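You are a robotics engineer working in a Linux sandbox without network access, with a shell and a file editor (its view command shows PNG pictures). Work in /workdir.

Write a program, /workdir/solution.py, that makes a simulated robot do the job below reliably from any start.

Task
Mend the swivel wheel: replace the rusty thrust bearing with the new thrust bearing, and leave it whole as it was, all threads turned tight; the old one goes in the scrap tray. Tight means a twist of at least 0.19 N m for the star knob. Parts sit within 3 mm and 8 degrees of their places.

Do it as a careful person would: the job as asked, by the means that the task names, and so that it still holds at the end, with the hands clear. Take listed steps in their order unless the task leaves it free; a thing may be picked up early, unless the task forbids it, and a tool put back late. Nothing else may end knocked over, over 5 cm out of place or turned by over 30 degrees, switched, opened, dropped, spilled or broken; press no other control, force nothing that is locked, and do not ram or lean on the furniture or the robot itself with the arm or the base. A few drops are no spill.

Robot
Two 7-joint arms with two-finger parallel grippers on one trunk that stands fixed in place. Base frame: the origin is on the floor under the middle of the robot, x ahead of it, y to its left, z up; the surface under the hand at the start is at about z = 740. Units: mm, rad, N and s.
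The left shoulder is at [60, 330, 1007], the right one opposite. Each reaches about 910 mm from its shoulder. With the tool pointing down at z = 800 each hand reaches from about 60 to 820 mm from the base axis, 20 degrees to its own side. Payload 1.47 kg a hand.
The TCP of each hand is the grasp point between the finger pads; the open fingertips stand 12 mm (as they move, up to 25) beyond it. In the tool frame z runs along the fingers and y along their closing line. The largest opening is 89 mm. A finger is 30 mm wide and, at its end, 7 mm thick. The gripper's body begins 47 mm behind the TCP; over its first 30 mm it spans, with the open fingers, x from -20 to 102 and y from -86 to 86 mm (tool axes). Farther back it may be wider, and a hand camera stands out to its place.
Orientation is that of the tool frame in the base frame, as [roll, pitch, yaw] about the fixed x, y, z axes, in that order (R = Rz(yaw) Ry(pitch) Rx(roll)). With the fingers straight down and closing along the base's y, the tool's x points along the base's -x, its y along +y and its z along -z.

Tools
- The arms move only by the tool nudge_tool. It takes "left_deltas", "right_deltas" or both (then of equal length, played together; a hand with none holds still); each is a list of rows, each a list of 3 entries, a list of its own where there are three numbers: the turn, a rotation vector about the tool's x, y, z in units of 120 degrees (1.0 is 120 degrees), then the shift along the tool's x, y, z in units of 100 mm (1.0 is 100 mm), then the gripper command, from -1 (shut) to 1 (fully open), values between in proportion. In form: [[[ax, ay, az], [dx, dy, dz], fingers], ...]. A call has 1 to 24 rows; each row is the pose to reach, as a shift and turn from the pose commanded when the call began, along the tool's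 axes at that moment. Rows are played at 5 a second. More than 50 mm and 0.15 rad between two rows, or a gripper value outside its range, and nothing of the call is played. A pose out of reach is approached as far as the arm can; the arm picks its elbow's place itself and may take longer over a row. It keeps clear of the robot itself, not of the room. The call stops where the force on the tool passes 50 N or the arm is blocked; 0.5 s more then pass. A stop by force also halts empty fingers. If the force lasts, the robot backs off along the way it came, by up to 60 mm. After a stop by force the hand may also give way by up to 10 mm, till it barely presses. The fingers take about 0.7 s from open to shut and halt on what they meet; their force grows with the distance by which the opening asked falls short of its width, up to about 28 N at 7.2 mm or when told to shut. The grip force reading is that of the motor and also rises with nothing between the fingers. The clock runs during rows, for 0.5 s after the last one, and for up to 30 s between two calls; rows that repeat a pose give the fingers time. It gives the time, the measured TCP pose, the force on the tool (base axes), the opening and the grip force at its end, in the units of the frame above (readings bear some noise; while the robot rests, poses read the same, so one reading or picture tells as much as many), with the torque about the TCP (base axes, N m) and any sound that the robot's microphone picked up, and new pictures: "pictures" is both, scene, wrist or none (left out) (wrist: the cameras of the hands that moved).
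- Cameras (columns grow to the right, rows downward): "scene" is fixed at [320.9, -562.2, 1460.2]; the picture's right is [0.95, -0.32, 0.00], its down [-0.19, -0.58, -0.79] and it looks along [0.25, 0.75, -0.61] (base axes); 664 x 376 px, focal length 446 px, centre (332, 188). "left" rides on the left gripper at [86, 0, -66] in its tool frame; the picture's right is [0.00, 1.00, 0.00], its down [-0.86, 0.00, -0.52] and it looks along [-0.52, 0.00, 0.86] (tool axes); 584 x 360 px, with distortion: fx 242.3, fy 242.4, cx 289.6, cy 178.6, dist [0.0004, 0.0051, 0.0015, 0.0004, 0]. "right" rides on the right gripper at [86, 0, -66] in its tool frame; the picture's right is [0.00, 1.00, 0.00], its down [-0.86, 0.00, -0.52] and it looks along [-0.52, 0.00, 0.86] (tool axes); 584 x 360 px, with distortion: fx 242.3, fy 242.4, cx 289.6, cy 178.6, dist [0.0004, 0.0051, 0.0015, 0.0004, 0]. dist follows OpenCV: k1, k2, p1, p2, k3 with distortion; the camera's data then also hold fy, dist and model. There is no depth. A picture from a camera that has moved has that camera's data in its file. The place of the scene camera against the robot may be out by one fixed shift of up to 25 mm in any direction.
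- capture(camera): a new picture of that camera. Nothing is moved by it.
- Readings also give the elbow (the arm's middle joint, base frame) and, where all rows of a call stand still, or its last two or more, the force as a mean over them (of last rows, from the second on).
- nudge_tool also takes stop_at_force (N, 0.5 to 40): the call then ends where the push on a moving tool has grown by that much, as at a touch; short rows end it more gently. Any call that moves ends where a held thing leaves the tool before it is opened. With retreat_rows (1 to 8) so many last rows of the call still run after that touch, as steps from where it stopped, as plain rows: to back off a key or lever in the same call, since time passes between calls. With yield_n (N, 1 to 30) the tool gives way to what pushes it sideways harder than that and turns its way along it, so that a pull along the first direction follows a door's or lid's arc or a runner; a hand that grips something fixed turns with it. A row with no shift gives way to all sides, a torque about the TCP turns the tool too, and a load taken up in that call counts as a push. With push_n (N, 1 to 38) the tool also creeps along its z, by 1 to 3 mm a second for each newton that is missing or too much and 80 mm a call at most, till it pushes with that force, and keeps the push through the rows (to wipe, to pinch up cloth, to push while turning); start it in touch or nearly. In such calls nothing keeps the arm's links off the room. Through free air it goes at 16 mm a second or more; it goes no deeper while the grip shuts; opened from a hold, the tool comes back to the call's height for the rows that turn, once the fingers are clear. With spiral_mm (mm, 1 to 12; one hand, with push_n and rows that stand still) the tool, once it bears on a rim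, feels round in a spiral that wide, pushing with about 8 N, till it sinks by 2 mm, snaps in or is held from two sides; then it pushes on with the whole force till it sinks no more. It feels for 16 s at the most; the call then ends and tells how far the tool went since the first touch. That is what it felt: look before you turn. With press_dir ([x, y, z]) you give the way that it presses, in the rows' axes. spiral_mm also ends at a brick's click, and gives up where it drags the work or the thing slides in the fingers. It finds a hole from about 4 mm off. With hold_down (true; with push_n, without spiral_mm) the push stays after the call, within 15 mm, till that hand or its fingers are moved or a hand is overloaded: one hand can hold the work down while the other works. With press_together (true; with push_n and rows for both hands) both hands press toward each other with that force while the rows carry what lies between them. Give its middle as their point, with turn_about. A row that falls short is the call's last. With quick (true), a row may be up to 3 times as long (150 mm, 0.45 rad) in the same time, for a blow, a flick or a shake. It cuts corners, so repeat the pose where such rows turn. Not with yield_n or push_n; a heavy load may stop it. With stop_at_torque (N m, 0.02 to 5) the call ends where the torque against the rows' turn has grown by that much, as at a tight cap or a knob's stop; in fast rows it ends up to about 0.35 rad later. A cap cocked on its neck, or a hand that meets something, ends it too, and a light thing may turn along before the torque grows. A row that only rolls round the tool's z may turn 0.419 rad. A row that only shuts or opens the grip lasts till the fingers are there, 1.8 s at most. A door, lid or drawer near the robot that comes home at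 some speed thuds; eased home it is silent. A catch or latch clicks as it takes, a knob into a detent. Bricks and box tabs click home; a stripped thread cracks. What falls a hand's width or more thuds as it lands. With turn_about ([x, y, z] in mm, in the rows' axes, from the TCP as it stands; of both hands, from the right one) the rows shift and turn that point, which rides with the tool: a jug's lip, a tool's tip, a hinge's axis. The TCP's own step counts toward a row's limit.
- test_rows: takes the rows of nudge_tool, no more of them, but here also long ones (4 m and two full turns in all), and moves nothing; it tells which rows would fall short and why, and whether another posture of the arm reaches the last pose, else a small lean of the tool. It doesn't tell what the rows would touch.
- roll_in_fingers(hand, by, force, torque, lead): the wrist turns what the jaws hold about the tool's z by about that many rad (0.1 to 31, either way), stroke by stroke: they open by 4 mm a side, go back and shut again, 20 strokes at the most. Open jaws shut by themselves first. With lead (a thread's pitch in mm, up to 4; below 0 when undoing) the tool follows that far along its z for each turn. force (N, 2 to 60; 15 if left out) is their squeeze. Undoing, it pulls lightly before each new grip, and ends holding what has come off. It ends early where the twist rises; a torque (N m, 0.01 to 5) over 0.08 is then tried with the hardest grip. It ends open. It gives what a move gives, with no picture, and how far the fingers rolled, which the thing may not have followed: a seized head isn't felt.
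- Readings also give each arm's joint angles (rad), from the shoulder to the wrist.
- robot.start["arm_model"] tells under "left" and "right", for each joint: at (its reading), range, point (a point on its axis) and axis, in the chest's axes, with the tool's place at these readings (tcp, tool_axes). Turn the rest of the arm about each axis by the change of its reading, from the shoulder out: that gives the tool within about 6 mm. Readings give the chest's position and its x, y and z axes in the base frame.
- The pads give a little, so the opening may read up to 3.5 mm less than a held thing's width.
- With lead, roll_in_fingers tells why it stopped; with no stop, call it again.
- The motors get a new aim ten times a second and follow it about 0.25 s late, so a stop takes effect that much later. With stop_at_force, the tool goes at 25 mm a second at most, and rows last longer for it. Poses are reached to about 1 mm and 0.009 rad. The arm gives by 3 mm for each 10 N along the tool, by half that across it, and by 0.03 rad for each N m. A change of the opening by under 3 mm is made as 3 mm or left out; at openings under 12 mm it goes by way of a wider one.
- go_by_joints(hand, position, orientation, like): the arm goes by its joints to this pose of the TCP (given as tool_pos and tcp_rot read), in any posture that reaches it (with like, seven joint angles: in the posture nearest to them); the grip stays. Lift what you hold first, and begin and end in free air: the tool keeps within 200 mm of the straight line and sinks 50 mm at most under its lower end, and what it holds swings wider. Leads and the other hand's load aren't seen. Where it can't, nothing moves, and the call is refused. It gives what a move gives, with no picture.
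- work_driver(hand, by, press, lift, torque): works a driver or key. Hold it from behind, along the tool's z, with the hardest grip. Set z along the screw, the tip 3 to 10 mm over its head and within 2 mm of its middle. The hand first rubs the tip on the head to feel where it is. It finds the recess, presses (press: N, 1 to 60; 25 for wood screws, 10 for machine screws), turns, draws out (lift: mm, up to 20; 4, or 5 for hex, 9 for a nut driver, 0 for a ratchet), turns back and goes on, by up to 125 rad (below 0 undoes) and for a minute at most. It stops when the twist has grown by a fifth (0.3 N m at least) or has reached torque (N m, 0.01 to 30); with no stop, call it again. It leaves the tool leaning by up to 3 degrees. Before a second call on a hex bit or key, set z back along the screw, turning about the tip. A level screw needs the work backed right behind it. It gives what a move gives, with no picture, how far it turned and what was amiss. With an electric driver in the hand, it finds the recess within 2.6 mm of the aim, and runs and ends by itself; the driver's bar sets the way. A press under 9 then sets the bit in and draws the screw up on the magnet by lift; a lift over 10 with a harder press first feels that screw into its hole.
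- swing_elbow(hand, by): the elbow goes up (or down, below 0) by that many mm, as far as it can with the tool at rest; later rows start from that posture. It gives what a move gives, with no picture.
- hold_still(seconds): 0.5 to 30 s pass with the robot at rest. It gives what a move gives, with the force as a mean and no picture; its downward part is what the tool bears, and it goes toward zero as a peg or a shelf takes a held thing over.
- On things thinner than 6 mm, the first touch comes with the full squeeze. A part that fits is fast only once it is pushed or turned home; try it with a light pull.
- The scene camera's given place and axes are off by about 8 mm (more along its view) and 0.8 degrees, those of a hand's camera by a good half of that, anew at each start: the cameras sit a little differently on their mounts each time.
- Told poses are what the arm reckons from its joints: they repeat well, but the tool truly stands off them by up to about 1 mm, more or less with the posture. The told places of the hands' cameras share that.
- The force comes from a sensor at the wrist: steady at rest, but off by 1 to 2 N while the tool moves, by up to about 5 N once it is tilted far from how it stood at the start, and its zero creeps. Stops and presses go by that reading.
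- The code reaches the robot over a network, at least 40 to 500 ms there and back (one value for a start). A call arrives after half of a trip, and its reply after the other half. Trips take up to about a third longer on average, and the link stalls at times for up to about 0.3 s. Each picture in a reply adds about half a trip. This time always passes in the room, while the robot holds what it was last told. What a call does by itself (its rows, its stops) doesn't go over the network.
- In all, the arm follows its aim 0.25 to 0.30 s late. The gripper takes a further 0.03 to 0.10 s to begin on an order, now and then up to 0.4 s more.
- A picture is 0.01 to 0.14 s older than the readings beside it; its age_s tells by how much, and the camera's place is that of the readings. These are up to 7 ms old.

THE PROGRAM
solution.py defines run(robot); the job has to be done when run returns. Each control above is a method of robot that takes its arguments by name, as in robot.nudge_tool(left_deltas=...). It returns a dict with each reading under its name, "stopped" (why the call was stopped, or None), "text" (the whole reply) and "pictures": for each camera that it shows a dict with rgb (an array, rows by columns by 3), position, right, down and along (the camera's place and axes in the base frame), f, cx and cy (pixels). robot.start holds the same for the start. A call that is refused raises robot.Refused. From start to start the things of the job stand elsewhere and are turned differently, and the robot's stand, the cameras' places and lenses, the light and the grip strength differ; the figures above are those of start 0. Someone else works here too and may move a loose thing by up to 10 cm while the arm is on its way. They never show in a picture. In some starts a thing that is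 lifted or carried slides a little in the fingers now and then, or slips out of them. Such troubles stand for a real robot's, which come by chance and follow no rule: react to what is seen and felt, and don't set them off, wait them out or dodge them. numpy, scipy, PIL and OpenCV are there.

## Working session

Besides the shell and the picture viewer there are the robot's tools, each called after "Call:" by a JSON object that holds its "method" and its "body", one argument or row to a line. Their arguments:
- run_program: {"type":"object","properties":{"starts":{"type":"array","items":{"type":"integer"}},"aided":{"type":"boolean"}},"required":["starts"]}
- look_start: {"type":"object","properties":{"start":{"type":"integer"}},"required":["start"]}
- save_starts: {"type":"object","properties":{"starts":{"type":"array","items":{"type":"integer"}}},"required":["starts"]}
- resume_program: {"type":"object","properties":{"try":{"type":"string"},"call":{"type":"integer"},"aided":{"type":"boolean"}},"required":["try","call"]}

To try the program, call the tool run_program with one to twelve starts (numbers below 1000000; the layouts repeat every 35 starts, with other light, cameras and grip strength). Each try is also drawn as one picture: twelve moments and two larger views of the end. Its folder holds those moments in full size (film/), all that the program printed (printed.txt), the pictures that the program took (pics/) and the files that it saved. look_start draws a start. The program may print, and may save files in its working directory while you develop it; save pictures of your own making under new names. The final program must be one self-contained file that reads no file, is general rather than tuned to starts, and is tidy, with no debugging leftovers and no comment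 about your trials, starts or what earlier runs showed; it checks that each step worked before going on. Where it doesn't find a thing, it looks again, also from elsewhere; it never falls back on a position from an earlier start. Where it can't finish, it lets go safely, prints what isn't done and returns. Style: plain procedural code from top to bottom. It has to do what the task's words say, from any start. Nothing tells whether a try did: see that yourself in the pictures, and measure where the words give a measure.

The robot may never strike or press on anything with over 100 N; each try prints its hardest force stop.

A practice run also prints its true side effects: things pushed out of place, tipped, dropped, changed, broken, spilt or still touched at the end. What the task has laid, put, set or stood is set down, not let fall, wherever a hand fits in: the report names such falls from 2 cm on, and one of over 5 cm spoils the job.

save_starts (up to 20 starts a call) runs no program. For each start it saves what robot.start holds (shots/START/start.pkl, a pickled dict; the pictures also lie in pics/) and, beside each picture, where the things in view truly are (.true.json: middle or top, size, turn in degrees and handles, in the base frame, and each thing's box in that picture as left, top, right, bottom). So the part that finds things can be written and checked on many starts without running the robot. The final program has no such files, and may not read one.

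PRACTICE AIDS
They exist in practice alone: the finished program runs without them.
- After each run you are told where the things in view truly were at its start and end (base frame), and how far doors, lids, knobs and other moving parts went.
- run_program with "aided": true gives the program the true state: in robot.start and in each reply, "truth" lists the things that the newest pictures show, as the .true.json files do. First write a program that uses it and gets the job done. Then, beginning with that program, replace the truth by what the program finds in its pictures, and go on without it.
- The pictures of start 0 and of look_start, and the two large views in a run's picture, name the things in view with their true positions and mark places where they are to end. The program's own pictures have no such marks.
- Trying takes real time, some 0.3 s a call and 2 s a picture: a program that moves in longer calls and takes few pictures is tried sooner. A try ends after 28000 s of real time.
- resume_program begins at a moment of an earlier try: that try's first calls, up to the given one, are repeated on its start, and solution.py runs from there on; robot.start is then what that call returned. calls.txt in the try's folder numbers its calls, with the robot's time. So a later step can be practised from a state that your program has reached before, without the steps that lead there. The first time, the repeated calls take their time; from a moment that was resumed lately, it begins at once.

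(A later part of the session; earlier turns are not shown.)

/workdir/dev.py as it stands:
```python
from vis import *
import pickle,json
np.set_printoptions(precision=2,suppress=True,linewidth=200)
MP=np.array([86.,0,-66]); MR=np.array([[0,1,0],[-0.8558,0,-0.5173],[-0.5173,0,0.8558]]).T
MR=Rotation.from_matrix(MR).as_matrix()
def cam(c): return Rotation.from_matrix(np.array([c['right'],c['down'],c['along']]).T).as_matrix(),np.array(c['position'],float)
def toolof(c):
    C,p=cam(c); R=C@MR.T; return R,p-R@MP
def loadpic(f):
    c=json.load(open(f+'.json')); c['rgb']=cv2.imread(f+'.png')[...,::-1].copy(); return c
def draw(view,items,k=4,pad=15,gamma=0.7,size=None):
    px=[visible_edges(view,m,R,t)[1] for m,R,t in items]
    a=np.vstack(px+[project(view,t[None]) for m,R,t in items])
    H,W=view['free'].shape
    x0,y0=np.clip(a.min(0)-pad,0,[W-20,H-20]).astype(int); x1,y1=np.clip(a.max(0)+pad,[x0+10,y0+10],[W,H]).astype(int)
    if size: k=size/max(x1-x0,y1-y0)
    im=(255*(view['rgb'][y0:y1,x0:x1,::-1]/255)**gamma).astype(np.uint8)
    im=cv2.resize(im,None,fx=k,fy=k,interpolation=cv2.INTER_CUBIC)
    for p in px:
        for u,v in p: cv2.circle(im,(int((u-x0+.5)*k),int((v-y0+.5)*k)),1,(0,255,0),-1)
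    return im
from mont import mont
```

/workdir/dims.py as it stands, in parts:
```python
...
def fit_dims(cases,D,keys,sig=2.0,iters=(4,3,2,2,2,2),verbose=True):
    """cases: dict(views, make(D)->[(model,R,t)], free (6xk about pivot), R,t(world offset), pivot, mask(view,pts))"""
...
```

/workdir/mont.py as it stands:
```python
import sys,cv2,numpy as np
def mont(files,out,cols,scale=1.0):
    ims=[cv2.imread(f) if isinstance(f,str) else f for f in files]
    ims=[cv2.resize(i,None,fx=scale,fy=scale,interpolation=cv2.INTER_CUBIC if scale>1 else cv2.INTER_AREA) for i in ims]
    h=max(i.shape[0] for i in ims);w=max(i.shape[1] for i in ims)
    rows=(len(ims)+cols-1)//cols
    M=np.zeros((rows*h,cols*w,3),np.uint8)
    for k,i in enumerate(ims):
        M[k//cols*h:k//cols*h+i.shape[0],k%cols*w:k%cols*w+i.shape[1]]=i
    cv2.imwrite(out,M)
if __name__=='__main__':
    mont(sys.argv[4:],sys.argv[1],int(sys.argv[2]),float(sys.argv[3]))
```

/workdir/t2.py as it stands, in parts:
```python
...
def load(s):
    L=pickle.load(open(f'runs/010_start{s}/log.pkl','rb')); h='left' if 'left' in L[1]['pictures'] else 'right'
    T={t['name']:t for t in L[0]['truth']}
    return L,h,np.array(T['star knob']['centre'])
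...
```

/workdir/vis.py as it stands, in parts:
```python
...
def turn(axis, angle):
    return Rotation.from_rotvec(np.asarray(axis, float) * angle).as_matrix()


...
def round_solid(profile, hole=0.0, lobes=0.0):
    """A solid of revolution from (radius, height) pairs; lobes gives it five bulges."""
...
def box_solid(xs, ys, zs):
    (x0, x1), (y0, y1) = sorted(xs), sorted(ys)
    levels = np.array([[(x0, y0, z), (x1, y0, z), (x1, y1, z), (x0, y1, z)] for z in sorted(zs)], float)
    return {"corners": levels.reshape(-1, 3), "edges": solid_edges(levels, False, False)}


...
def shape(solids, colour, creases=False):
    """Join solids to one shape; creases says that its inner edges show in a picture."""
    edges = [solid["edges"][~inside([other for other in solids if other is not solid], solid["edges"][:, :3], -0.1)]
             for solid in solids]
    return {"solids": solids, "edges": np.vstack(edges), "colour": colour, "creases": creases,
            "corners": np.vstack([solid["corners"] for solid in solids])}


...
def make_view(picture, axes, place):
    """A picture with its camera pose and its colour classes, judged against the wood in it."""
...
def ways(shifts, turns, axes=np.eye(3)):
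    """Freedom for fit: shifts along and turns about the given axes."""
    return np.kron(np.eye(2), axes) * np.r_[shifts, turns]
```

View /workdir/v/a.png

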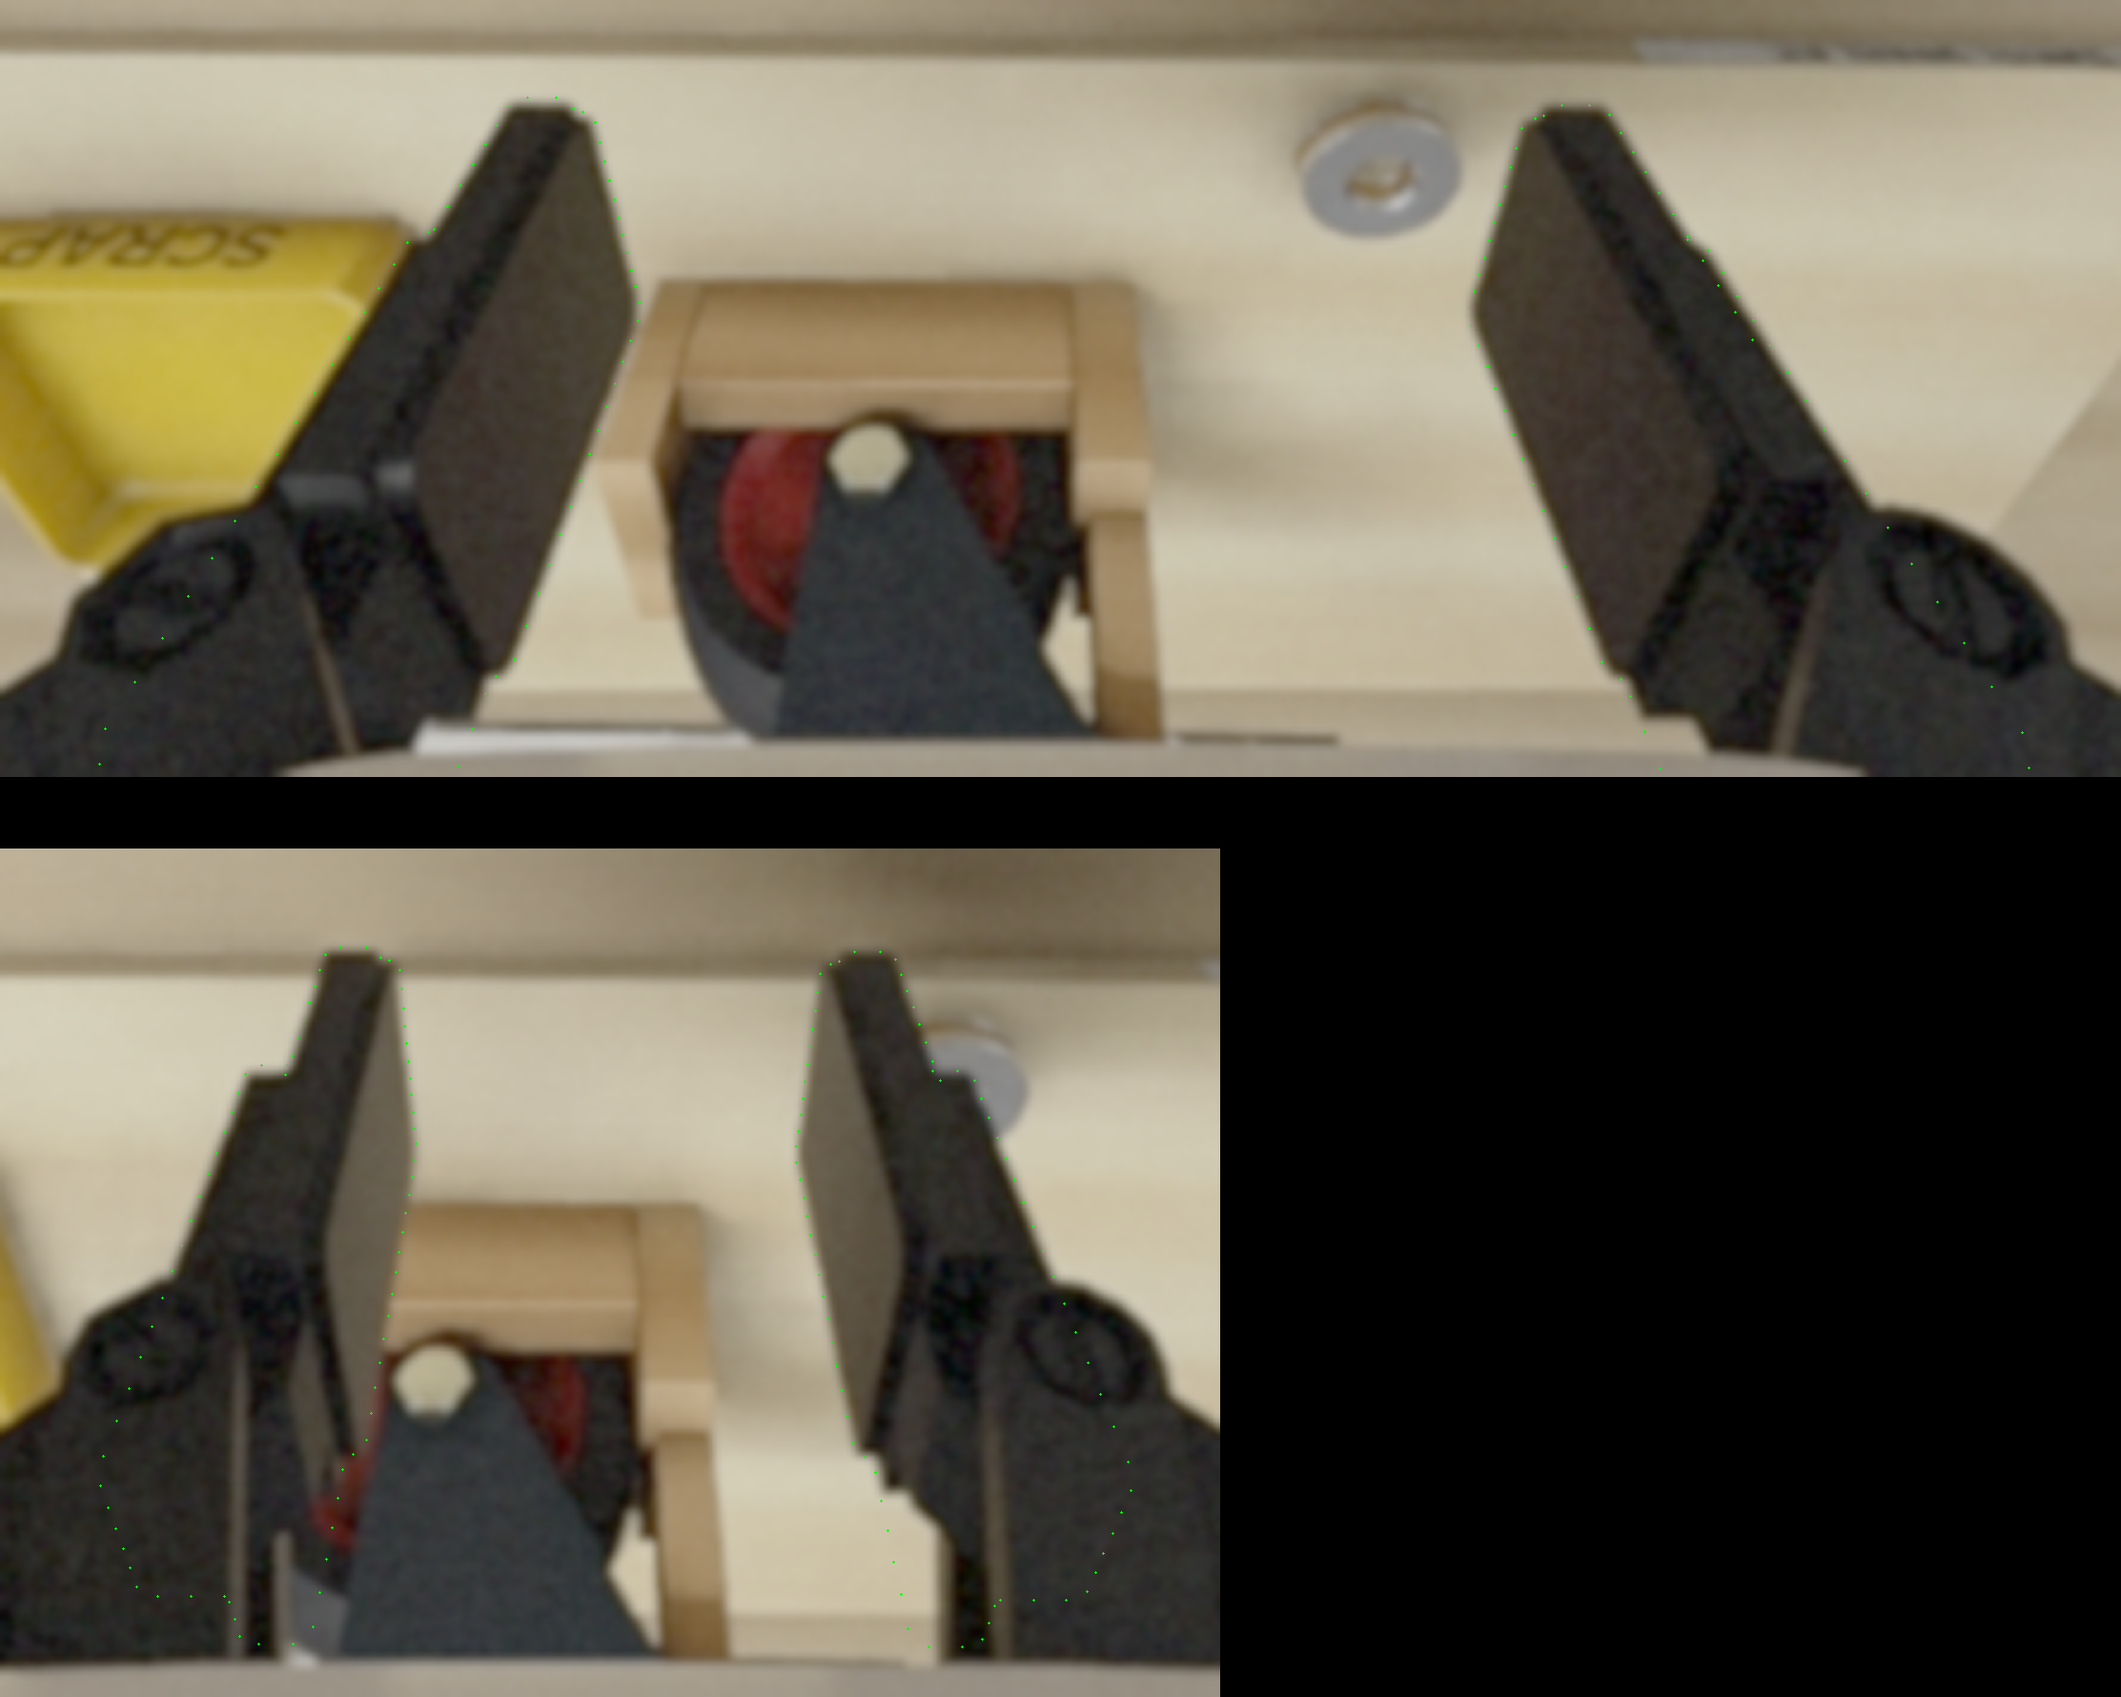

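```bash
cd /workdir
cat > t5.py <<'E'
from dev import *
from mont import mont
ims=[];cl=[]
for s in range(35):
    for cam_ in ('left','right'):
        f=f'shots/{s}/pics/000_{cam_}'
        T={t['name']:t for t in json.load(open(f+'.true.json'))['things']}
        if 'new thrust bearing' not in T: continue
        x0,y0,x1,y1=T['new thrust bearing']['box']; cx,cy=(x0+x1)//2,(y0+y1)//2
        c=loadpic(f); v=make_view(c,*cam(c))
        if cx<18 or cy<18: continue
        a=c['rgb'][cy-18:cy+18,cx-18:cx+18,::-1]; g=(v['colours']['grey'][cy-18:cy+18,cx-18:cx+18]*255).astype(np.uint8)
        ims.append(cv2.resize(np.hstack([a,np.dstack([g]*3)]),None,fx=3,fy=3,interpolation=cv2.INTER_CUBIC))
mont(ims,'v/a.png',8)
E
python3 t5.py
```

```text
(no output)
```

View /workdir/v/a.png

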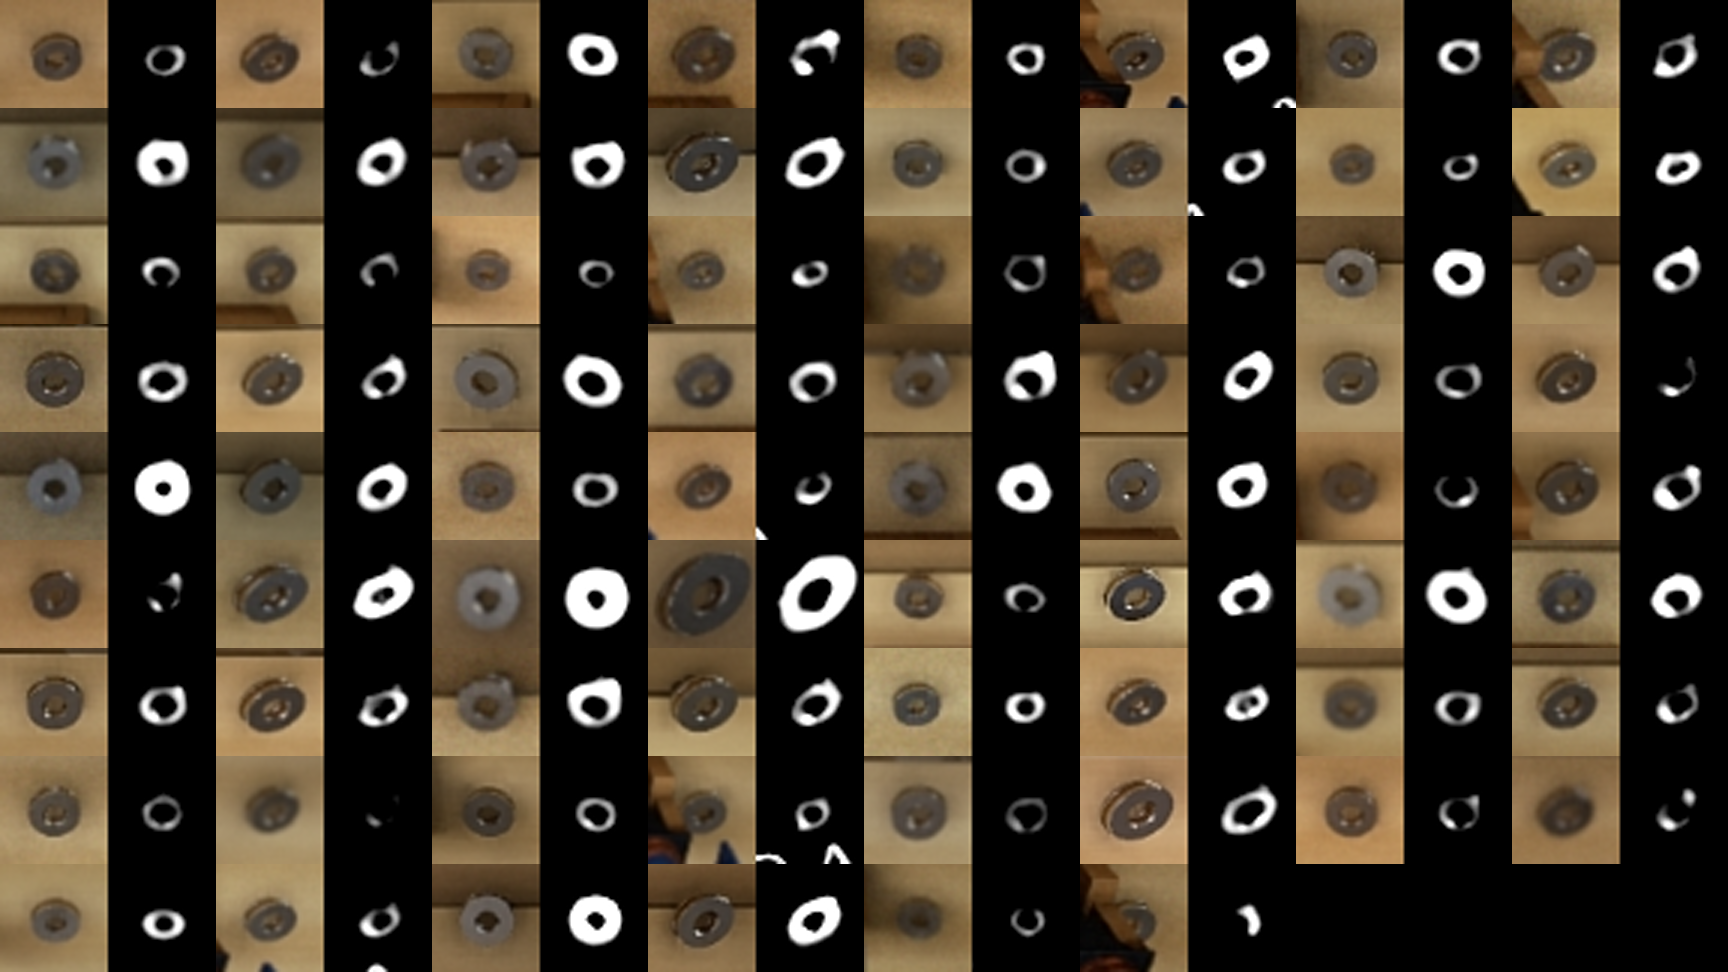

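```bash
cd /workdir && python3 - <<'E'
import json,numpy as np,pickle
for s in range(35):
    T={}
    for c in ('scene','left','right'):
        T.update({t['name']:t for t in json.load(open(f'shots/{s}/pics/000_{c}.true.json'))['things']})
    k=np.array(T['star knob']['centre']); n=np.array(T['new thrust bearing']['centre']); t=np.array(T['scrap tray']['centre'])
    st=pickle.load(open(f'shots/{s}/start.pkl','rb'))
    d=lambda p:(int(np.hypot(p[0]-60,p[1]-330)),int(np.hypot(p[0]-60,p[1]+330)))
    print(s,k,d(k),'new',(n-k)[:2],n[2],d(n),'tray',d(t),np.round(st['chest position']))
E
```

```text
Traceback (most recent call last):
  File "<stdin>", line 6, in <module>
KeyError: 'scrap tray'
```

```bash
cd /workdir && python3 - <<'E'
import pickle
st=pickle.load(open('shots/0/start.pkl','rb'))
print([k for k in st]); print(st['arm_model']['left']); print({k:v for k,v in st['pictures']['left'].items() if k!='rgb'})
E
grep -n "roll" runs/009_start0/printed.txt runs/005_start0/printed.txt | cut -c1-600 | head -8; cat e6.py | head -60; tail -3 runs/009_start0/calls.txt
```

```text
['stopped', 'text', 'time', 'left_tool_pos', 'left_tcp_rot', 'left_contact_force', 'left_wrist_torque', 'left_grip_width', 'left_gripper_force', 'left_joint angles', 'left_elbow', 'right_tool_pos', 'right_tcp_rot', 'right_contact_force', 'right_wrist_torque', 'right_grip_width', 'right_gripper_force', 'right_joint angles', 'right_elbow', 'chest position', 'chest axes', 'pictures', 'arm_model']
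{'at': [1.30376, -0.67248, -0.52185, 1.99701, -0.32027, 1.73974, -2.31588], 'range': [[-3.05433, 3.05433], [-2.02458, 2.05949], [-3.05433, 3.05433], [-0.05236, 3.15905], [-3.05433, 3.05433], [-1.65806, 3.10669], [-3.05433, 3.05433]], 'point': [[60.0, 330.0, 0.0], [60.0, 330.0, 0.0], [11.8, 506.0, 229.2], [46.5, 478.6, 257.6], [285.1, 256.2, 387.7], [285.1, 256.2, 387.7], [336.6, 200.4, 290.7]], 'axis': [[0.0, 0.0, -1.0], [0.9645, 0.2639, 0.0], [0.1644, -0.6008, -0.7823], [0.7332, 0.6049, -0.3105], [-0.6688, 0.7242, -0.1683], [0.7347, 0.6784, -0.0003], [0.0001, 0.0002, 1.0]], 'slides': [False, False, False, False, False, False, False], 'tcp': [336.6, 200.3, 140.9], 'tool_axes': [[-1.0, -0.0005, 0.0001], [-0.0005, 1.0, -0.0002], [-0.0001, -0.0002, -1.0]]}
{'position': array([ 250.2,  199.8, 1212.3]), 'right': array([-1.e-03,  1.e+00, -7.e-04]), 'down': array([0.8558, 0.0012, 0.5174]), 'along': array([ 5.174e-01, -2.000e-04, -8.558e-01]), 'f': 242.3, 'cx': 289.6, 'cy': 178.6, 'fy': 242.4, 'dist': array([0.0004, 0.0051, 0.0015, 0.0004, 0.    ]), 'model': 'radial', 'age_s': 0.016}
runs/009_start0/printed.txt:2:fingers rolled: 5.079 ; strokes: 4 ; stopped: the twist at the wrist rose to the torque asked for
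runs/005_start0/printed.txt:4:fingers rolled: -13.614 ; strokes: 5 ; stopped: it has come off its thread and is still held
def run(robot):
    init(robot)
    h='left'
    S.r=robot.roll_in_fingers(hand=h,by=31,force=25,lead=1.75,torque=0.3); show(h); print(tail(S.r)); tr(names=['knob','bracket','fork'])
    p,R=pose(S.r,h)
    go(h,[575,100,969],down(0.6),g=0.45)
    grip(h,0,3)
    for k in range(12):
        S.r=robot.nudge_tool(left_deltas=[[[0,0,0.03/2.094],[0,0,0],-1]]*3); show(h)
        if abs(S.r['left_wrist_torque'][2])>0.4: break
    tr(names=['knob','bracket','fork'])
    grip(h,65)
    tr(names=['knob','bracket','fork'])
214 667.0 s capture
215 668.2 s nudge_tool
216 668.5 s capture
```

```bash
cd /workdir && python3 - <<'E'
import json,numpy as np,pickle
for s in range(35):
    T={}
    for c in ('scene','left','right'):
        T.update({t['name']:t for t in json.load(open(f'shots/{s}/pics/000_{c}.true.json'))['things']})
    k=np.array(T['star knob']['centre']); n=np.array(T['new thrust bearing']['centre']); t=np.array(T['scrap']['top'])
    st=pickle.load(open(f'shots/{s}/start.pkl','rb'))
    d=lambda p:(int(np.hypot(p[0]-60,p[1]-330)),int(np.hypot(p[0]-60,p[1]+330)))
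    print(s,k,d(k),'new',(n-k)[:2],n[2],d(n),'tray',d(t),np.round(st['chest position']),np.round(st['left_tool_pos']),np.round(st['right_tool_pos']))
E
grep -c . runs/005_start0/calls.txt; grep -n roll runs/005_start0/calls.txt runs/009_start0/calls.txt; head -c 1500 runs/005_start0/printed.txt; ls -la --time-style=full-iso runs/005_start0/pics | sed -n '4p;$p'
```

```text
0 [575. 100. 945.] (564, 670) new [ 19. 164.] 758.0 (538, 798) tray (687, 554) [  -0.    0. 1007.] [ 336.  200. 1148.] [ 385.  -68. 1173.]
1 [575.   0. 945.] (611, 611) new [-70.   0.] 758.0 (554, 554) tray (757, 525) [  -0.   -0. 1007.] [ 359.  157. 1196.] [ 339. -195. 1134.]
2 [575.  50. 945.] (586, 640) new [38. 89.] 758.0 (585, 725) tray (721, 537) [  -0.    0. 1007.] [ 352.  171. 1195.] [ 365. -141. 1119.]
3 [575. 100. 945.] (564, 670) new [ 0. 71.] 758.0 (538, 718) tray (687, 554) [  -0.    0. 1007.] [ 347.  182. 1182.] [ 376. -108. 1131.]
4 [575. 100. 945.] (564, 670) new [-82.  86.] 758.0 (456, 673) tray (687, 554) [   0.    0. 1007.] [ 347.  180. 1175.] [ 382.  -85. 1195.]
5 [625.  50. 945.] (630, 680) new [-109.  151.] 758.0 (473, 699) tray (757, 585) [  -0.    0. 1007.] [ 363.  145. 1130.] [ 376. -111. 1116.]
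6 [575. -50. 945.] (640, 586) new [ 35. 135.] 758.0 (602, 689) tray (794, 517) [   0.    0. 1007.] [ 378.  103. 1189.] [ 351. -173. 1150.]
7 [675.  50. 945.] (675, 722) new [ 23. 189.] 758.0 (644, 854) tray (795, 634) [  -0.    0. 1007.] [ 359.  156. 1203.] [ 379.  -96. 1113.]
8 [675.  50. 945.] (675, 722) new [-71.   4.] 758.0 (610, 665) tray (795, 634) [  -0.    0. 1007.] [ 351.  175. 1216.] [ 375. -113. 1210.]
9 [675. -50. 945.] (722, 675) new [18. 87.] 758.0 (697, 731) tray (862, 617) [   0.   -0. 1007.] [ 378.  104. 1217.] [ 330. -211. 1210.]
10 [575. -50. 945.] (640, 586) new [-4. 69.] 758.0 (598, 618) tray (794, 517) [  -0.    0. 1007.] [ 382.   84. 1176.] [ 336. -200. 1210.]
11 [625.   0. 945.] (654, 654) new [-108.   56.] 758.0 (532, 598) tray (791, 574) [  -0.   -0. 1007.] [ 372.  122. 1179.] [ 359. -155. 1199.]
12 [625. 150. 945.] (592, 741) new [-72. 135.] 758.0 (495, 788) tray (695, 619) [   0.    0. 1007.] [ 369.  281. 1117.] [ 385.  -72. 1188.]
13 [575.   0. 945.] (611, 611) new [-75. -62.] 758.0 (589, 515) tray (757, 525) [   0.   -0. 1007.] [ 379.   99. 1139.] [ 333. -206. 1142.]
14 [575.  50. 945.] (586, 640) new [-96. 202.] 758.0 (426, 717) tray (721, 537) [  -0.    0. 1007.] [ 339.  196. 1131.] [ 378. -102. 1210.]
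15 [575.  50. 945.] (586, 640) new [-16. 185.] 758.0 (507, 753) tray (721, 537) [  -0.   -0. 1007.] [ 338.  198. 1119.] [ 378. -104. 1172.]
16 [575.  50. 945.] (586, 640) new [-103.   78.] 758.0 (458, 616) tray (721, 537) [   0.    0. 1007.] [ 361.  153. 1214.] [ 362. -148. 1192.]
17 [575. 150. 945.] (545, 704) new [ 27. 173.] 758.0 (542, 848) tray (655, 574) [  -0.   -0. 1007.] [ 359.  291. 1113.] [ 388.  -56. 1220.]
18 [575.   0. 945.] (611, 611) new [-73. -12.] 758.0 (558, 544) tray (757, 525) [   0.    0. 1007.] [ 371.  126. 1177.] [ 366. -140. 1220.]
19 [575.   0. 945.] (611, 611) new [-18.  68.] 758.0 (561, 636) tray (757, 525) [  -0.   -0. 1007.] [ 364.  144. 1152.] [ 368. -133. 1111.]
20 [575. 100. 945.] (564, 670) new [-43. 221.] 758.0 (472, 804) tray (687, 554) [  -0.    0. 1007.] [ 340.  195. 1213.] [ 380.  -97. 1139.]
21 [625. 150. 945.] (592, 741) new [-184.  125.] 746.0 (384, 714) tray (695, 619) [   0.   -0. 1007.] [ 375.  271. 1151.] [ 503.  -78. 1128.]
22 [675. 150. 945.] (640, 780) new [-92. -37.] 758.0 (566, 685) tray (736, 665) [  -0.   -0. 1007.] [ 318.  228. 1208.] [ 377. -104. 1120.]
23 [575. -50. 945.] (640, 586) new [-78. -20.] 758.0 (592, 508) tray (794, 517) [  -0.   -0. 1007.] [ 382.   90. 1139.] [ 329. -210. 1156.]
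24 [625.  50. 945.] (630, 680) new [-74. 143.] 758.0 (509, 717) tray (757, 585) [  -0.   -0. 1007.] [ 364.  144. 1137.] [ 354. -167. 1128.]
25 [625.   0. 945.] (654, 654) new [-109.  136.] 758.0 (495, 651) tray (791, 574) [   0.    0. 1007.] [ 362.  149. 1126.] [ 352. -171. 1120.]
26 [625. 100. 945.] (610, 710) new [ 16. 197.] 758.0 (581, 854) tray (725, 601) [   0.    0. 1007.] [ 347.  181. 1181.] [ 373. -118. 1176.]
27 [675. 100. 945.] (656, 750) new [-83.  74.] 758.0 (554, 732) tray (765, 648) [  -0.    0. 1007.] [ 352.  171. 1127.] [ 384.  -74. 1144.]
28 [575.  50. 945.] (586, 640) new [ -6. 151.] 758.0 (525, 735) tray (721, 537) [   0.   -0. 1007.] [ 360.  154. 1171.] [ 356. -164. 1214.]
29 [575. -50. 945.] (640, 586) new [31. 75.] 758.0 (625, 651) tray (794, 517) [  -0.    0. 1007.] [ 378.  105. 1178.] [ 336. -201. 1204.]
30 [575. 100. 945.] (564, 670) new [-73. 168.] 758.0 (446, 743) tray (687, 554) [   0.    0. 1007.] [ 329.  212. 1147.] [ 376. -110. 1129.]
31 [625.   0. 945.] (654, 654) new [-63. 160.] 758.0 (530, 701) tray (791, 574) [  -0.   -0. 1007.] [ 349.  177. 1163.] [ 364. -144. 1177.]
32 [625. 100. 945.] (610, 710) new [ 26. 117.] 758.0 (601, 805) tray (725, 601) [   0.    0. 1007.] [ 320.  226. 1141.] [ 369. -131. 1192.]
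33 [575.  50. 945.] (586, 640) new [-103.  101.] 758.0 (449, 633) tray (721, 537) [   0.   -0. 1007.] [ 362.  150. 1202.] [ 356. -163. 1203.]
34 [575. 100. 945.] (564, 670) new [39. 75.] 758.0 (575, 749) tray (687, 554) [  -0.    0. 1007.] [ 329.  212. 1214.] [ 371. -125. 1115.]
102
runs/005_start0/calls.txt:30:30 67.9 s roll_in_fingers
runs/005_start0/calls.txt:32:32 102.2 s roll_in_fingers
runs/005_start0/calls.txt:34:34 137.1 s roll_in_fingers
runs/005_start0/calls.txt:36:36 172.3 s roll_in_fingers
runs/005_start0/calls.txt:40:40 235.0 s roll_in_fingers
runs/009_start0/calls.txt:30:30 67.9 s roll_in_fingers
runs/009_start0/calls.txt:32:32 102.2 s roll_in_fingers
runs/009_start0/calls.txt:34:34 137.1 s roll_in_fingers
runs/009_start0/calls.txt:36:36 172.3 s roll_in_fingers
runs/009_start0/calls.txt:40:40 235.0 s roll_in_fingers
runs/009_start0/calls.txt:202:202 506.0 s roll_in_fingers
runs/009_start0/calls.txt:204:204 558.2 s roll_in_fingers
runs/009_start0/calls.txt:206:206 623.5 s roll_in_fingers
runs/009_start0/calls.txt:208:208 660.6 s roll_in_fingers
['stopped', 'text', 'time', 'left_tool_pos', 'left_tcp_rot', 'left_contact_force', 'left_wrist_torque', 'left_grip_width', 'left_gripper_force', 'left_joint angles', 'left_elbow', 'right_tool_pos', 'right_tcp_rot', 'right_contact_force', 'right_wrist_torque', 'right_grip_width', 'right_gripper_force', 'right_joint angles', 'right_elbow', 'chest position', 'chest axes', 'taken', 'truth', 'pictures', 'arm_model']
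t 174.8 left [575.8, 100.1, 975.4] [3.142, 0.0, 1.443] F [-0.1, 0.3, 0.2] T [-0.02, -0.02, 0.0] w 64.8 0.1 None
t 235.0 left [574.7, 100.6, 984.9] [3.137, 0.007, 2.486] F [0.1, 0.2, -0.5] T [-0.03, 0.02, 0.0] w 44.0 27.6 it has come off its thread and is still held
fingers rolled: -13.614 ; strokes: 5 ; stopped: it has come off its thread and is still held
       new-bearing [594, 264, 758] -144 0 | swivel-bracket [574, 115, 898] -90 0 | height-collar [574, 100, 925] -90 0 | star-knob [575, 100, 961] -39 0 | rusty-bearing [575, 100, 871] -90 0 | swivel-fork [575, 68, 848] -90 0
t 236.9 left [574.5, 100.7, 1004.6] [3.137, 0.007, 2.486] F [-0.1, 0.3, -0.5] T [-0.04, -0.01, -0.01] w 44.0 27.9 None
       new-bearing [594, 264, 758] -144 0 | swivel-bracket [574, 115, 898] -90 0 | height-collar [574, 100, 925] -90 0 | star-knob [575, 100, 981] -39 0 | rusty-bearing [575, 100, 871] -90 0 | swivel-fork [575, 68, 848] -90 0
t 241.6 left [574.9, 99.8, 1020.3] [3.14, -0.002, 0.002] F [0.0, 0.4, -0.4] T [-0.06, 0.0, 0.0] w 44.0 27.1 None
t 244.8 left [575.1, 99.9, 1019.5] [-3.142-rw-r--r-- 1 agent agent    276 1970-01-01 00:00:00.000000000 +0000 047_left.json
-rw-r--r-- 1 agent agent 263471 1970-01-01 00:00:00.000000000 +0000 118_left.png
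```

```bash
cd /workdir && cat > t6.py <<'E'
from dims import *
from t2 import load
from mont import mont
M=pickle.load(open('mounts.pkl','rb'))
def models(D):
    knob=shape([round_solid([(D['neck'],0),(D['neck'],D['nh'])]),round_solid([(D['kr']-D['ch0'],D['nh']),(D['kr'],D['nh']+1.5),(D['kr'],D['top']-D['chh']),(D['kr']-D['ch'],D['top'])],lobes=D['lob'])],'dark')
    br=shape([round_solid([(D['tube'],0),(D['tube'],42)],8.5),box_solid((-D['web'],D['web']),(14,D['p0']),(D['w0'],D['w1'])),box_solid((-D['pw'],D['pw']),(D['p0'],D['p1']),(D['pz0'],D['pz1']))],'blue')
    col=shape([round_solid([(D['col'],0),(D['col'],12)],8.5)],'grey',True)
    ru=shape([round_solid([(D['ru'],0),(D['ru'],12)],8.5)],'rust')
    I=np.eye(3)
    return [(knob,turn(UP,np.pi+D['ph']/20),np.array([0,0,67.])),(br,I,np.array([0,0,12.])),(col,I,np.array([0,0,54.])),(ru,I,np.zeros(3))]
D=dict(neck=11.,nh=14.,kr=21.5,lob=2.0,ch=2.0,ch0=.5,chh=2.0,top=26.,web=3.,w0=1.5,w1=35.5,ph=0.,tube=15,pw=28,p0=40,p1=44,pz0=0,pz1=42,col=15,ru=20)
cases=[]
for s in (2,4,6,23):
    L,h,c=load(s); b=np.array([c[0],c[1],865.])
    for r in L[2:10]:
        c=r['pictures'][h]; R,p=toolof(c)
        cases.append(dict(views=[make_view(c,R@M[s][0],p+R@M[s][1]-b)],make=models,free=ways([.7]*3,[.004]*3),pivot=np.array([0,0,50.])))
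D=fit_dims(cases,D,list(D),iters=(4,3,3,2,2,2))
mont([draw(cases[i]['views'][0],cases[i]['items'][:2],size=600,gamma=.5) for i in (17,18,19,20,22,23)],'v/a.png',3)
E
time python3 t6.py
```

```text
4 0.705 {'neck': 11.55, 'nh': 12.99, 'kr': 21.97, 'lob': 1.93, 'ch': 2.53, 'ch0': 1.21, 'chh': 2.77, 'top': 25.82, 'web': 2.52, 'w0': 0.28, 'w1': 35.5, 'ph': 0.0, 'tube': 14.74, 'pw': 27.59, 'p0': 40.2, 'p1': 43.83, 'pz0': 0.24, 'pz1': 41.48, 'col': 15.06, 'ru': 19.83}
3 0.334 {'neck': 11.69, 'nh': 12.89, 'kr': 22.19, 'lob': 1.95, 'ch': 2.61, 'ch0': 1.02, 'chh': 3.08, 'top': 25.7, 'web': 2.49, 'w0': 0.15, 'w1': 35.51, 'ph': 0.05, 'tube': 14.74, 'pw': 27.53, 'p0': 40.15, 'p1': 43.81, 'pz0': 0.29, 'pz1': 41.39, 'col': 15.02, 'ru': 19.82}
3 0.239 {'neck': 11.71, 'nh': 12.82, 'kr': 22.29, 'lob': 1.95, 'ch': 2.7, 'ch0': 1.15, 'chh': 3.29, 'top': 25.72, 'web': 2.52, 'w0': 0.14, 'w1': 35.5, 'ph': 0.05, 'tube': 14.73, 'pw': 27.48, 'p0': 40.11, 'p1': 43.81, 'pz0': 0.32, 'pz1': 41.36, 'col': 15.0, 'ru': 19.81}
2 0.209 {'neck': 11.74, 'nh': 12.77, 'kr': 22.29, 'lob': 1.95, 'ch': 2.68, 'ch0': 1.29, 'chh': 3.3, 'top': 25.73, 'web': 2.53, 'w0': 0.12, 'w1': 35.49, 'ph': 0.02, 'tube': 14.76, 'pw': 27.49, 'p0': 40.1, 'p1': 43.8, 'pz0': 0.33, 'pz1': 41.4, 'col': 14.99, 'ru': 19.82}
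2 0.207 {'neck': 11.74, 'nh': 12.75, 'kr': 22.29, 'lob': 1.95, 'ch': 2.67, 'ch0': 1.28, 'chh': 3.28, 'top': 25.73, 'web': 2.53, 'w0': 0.11, 'w1': 35.48, 'ph': 0.02, 'tube': 14.76, 'pw': 27.49, 'p0': 40.08, 'p1': 43.79, 'pz0': 0.33, 'pz1': 41.41, 'col': 14.98, 'ru': 19.82}
2 0.208 {'neck': 11.74, 'nh': 12.74, 'kr': 22.29, 'lob': 1.95, 'ch': 2.67, 'ch0': 1.3, 'chh': 3.29, 'top': 25.73, 'web': 2.52, 'w0': 0.11, 'w1': 35.48, 'ph': 0.03, 'tube': 14.76, 'pw': 27.49, 'p0': 40.08, 'p1': 43.79, 'pz0': 0.33, 'pz1': 41.42, 'col': 14.98, 'ru': 19.82}
real	0m15.547s
user	0m21.225s
sys	0m0.607s
```

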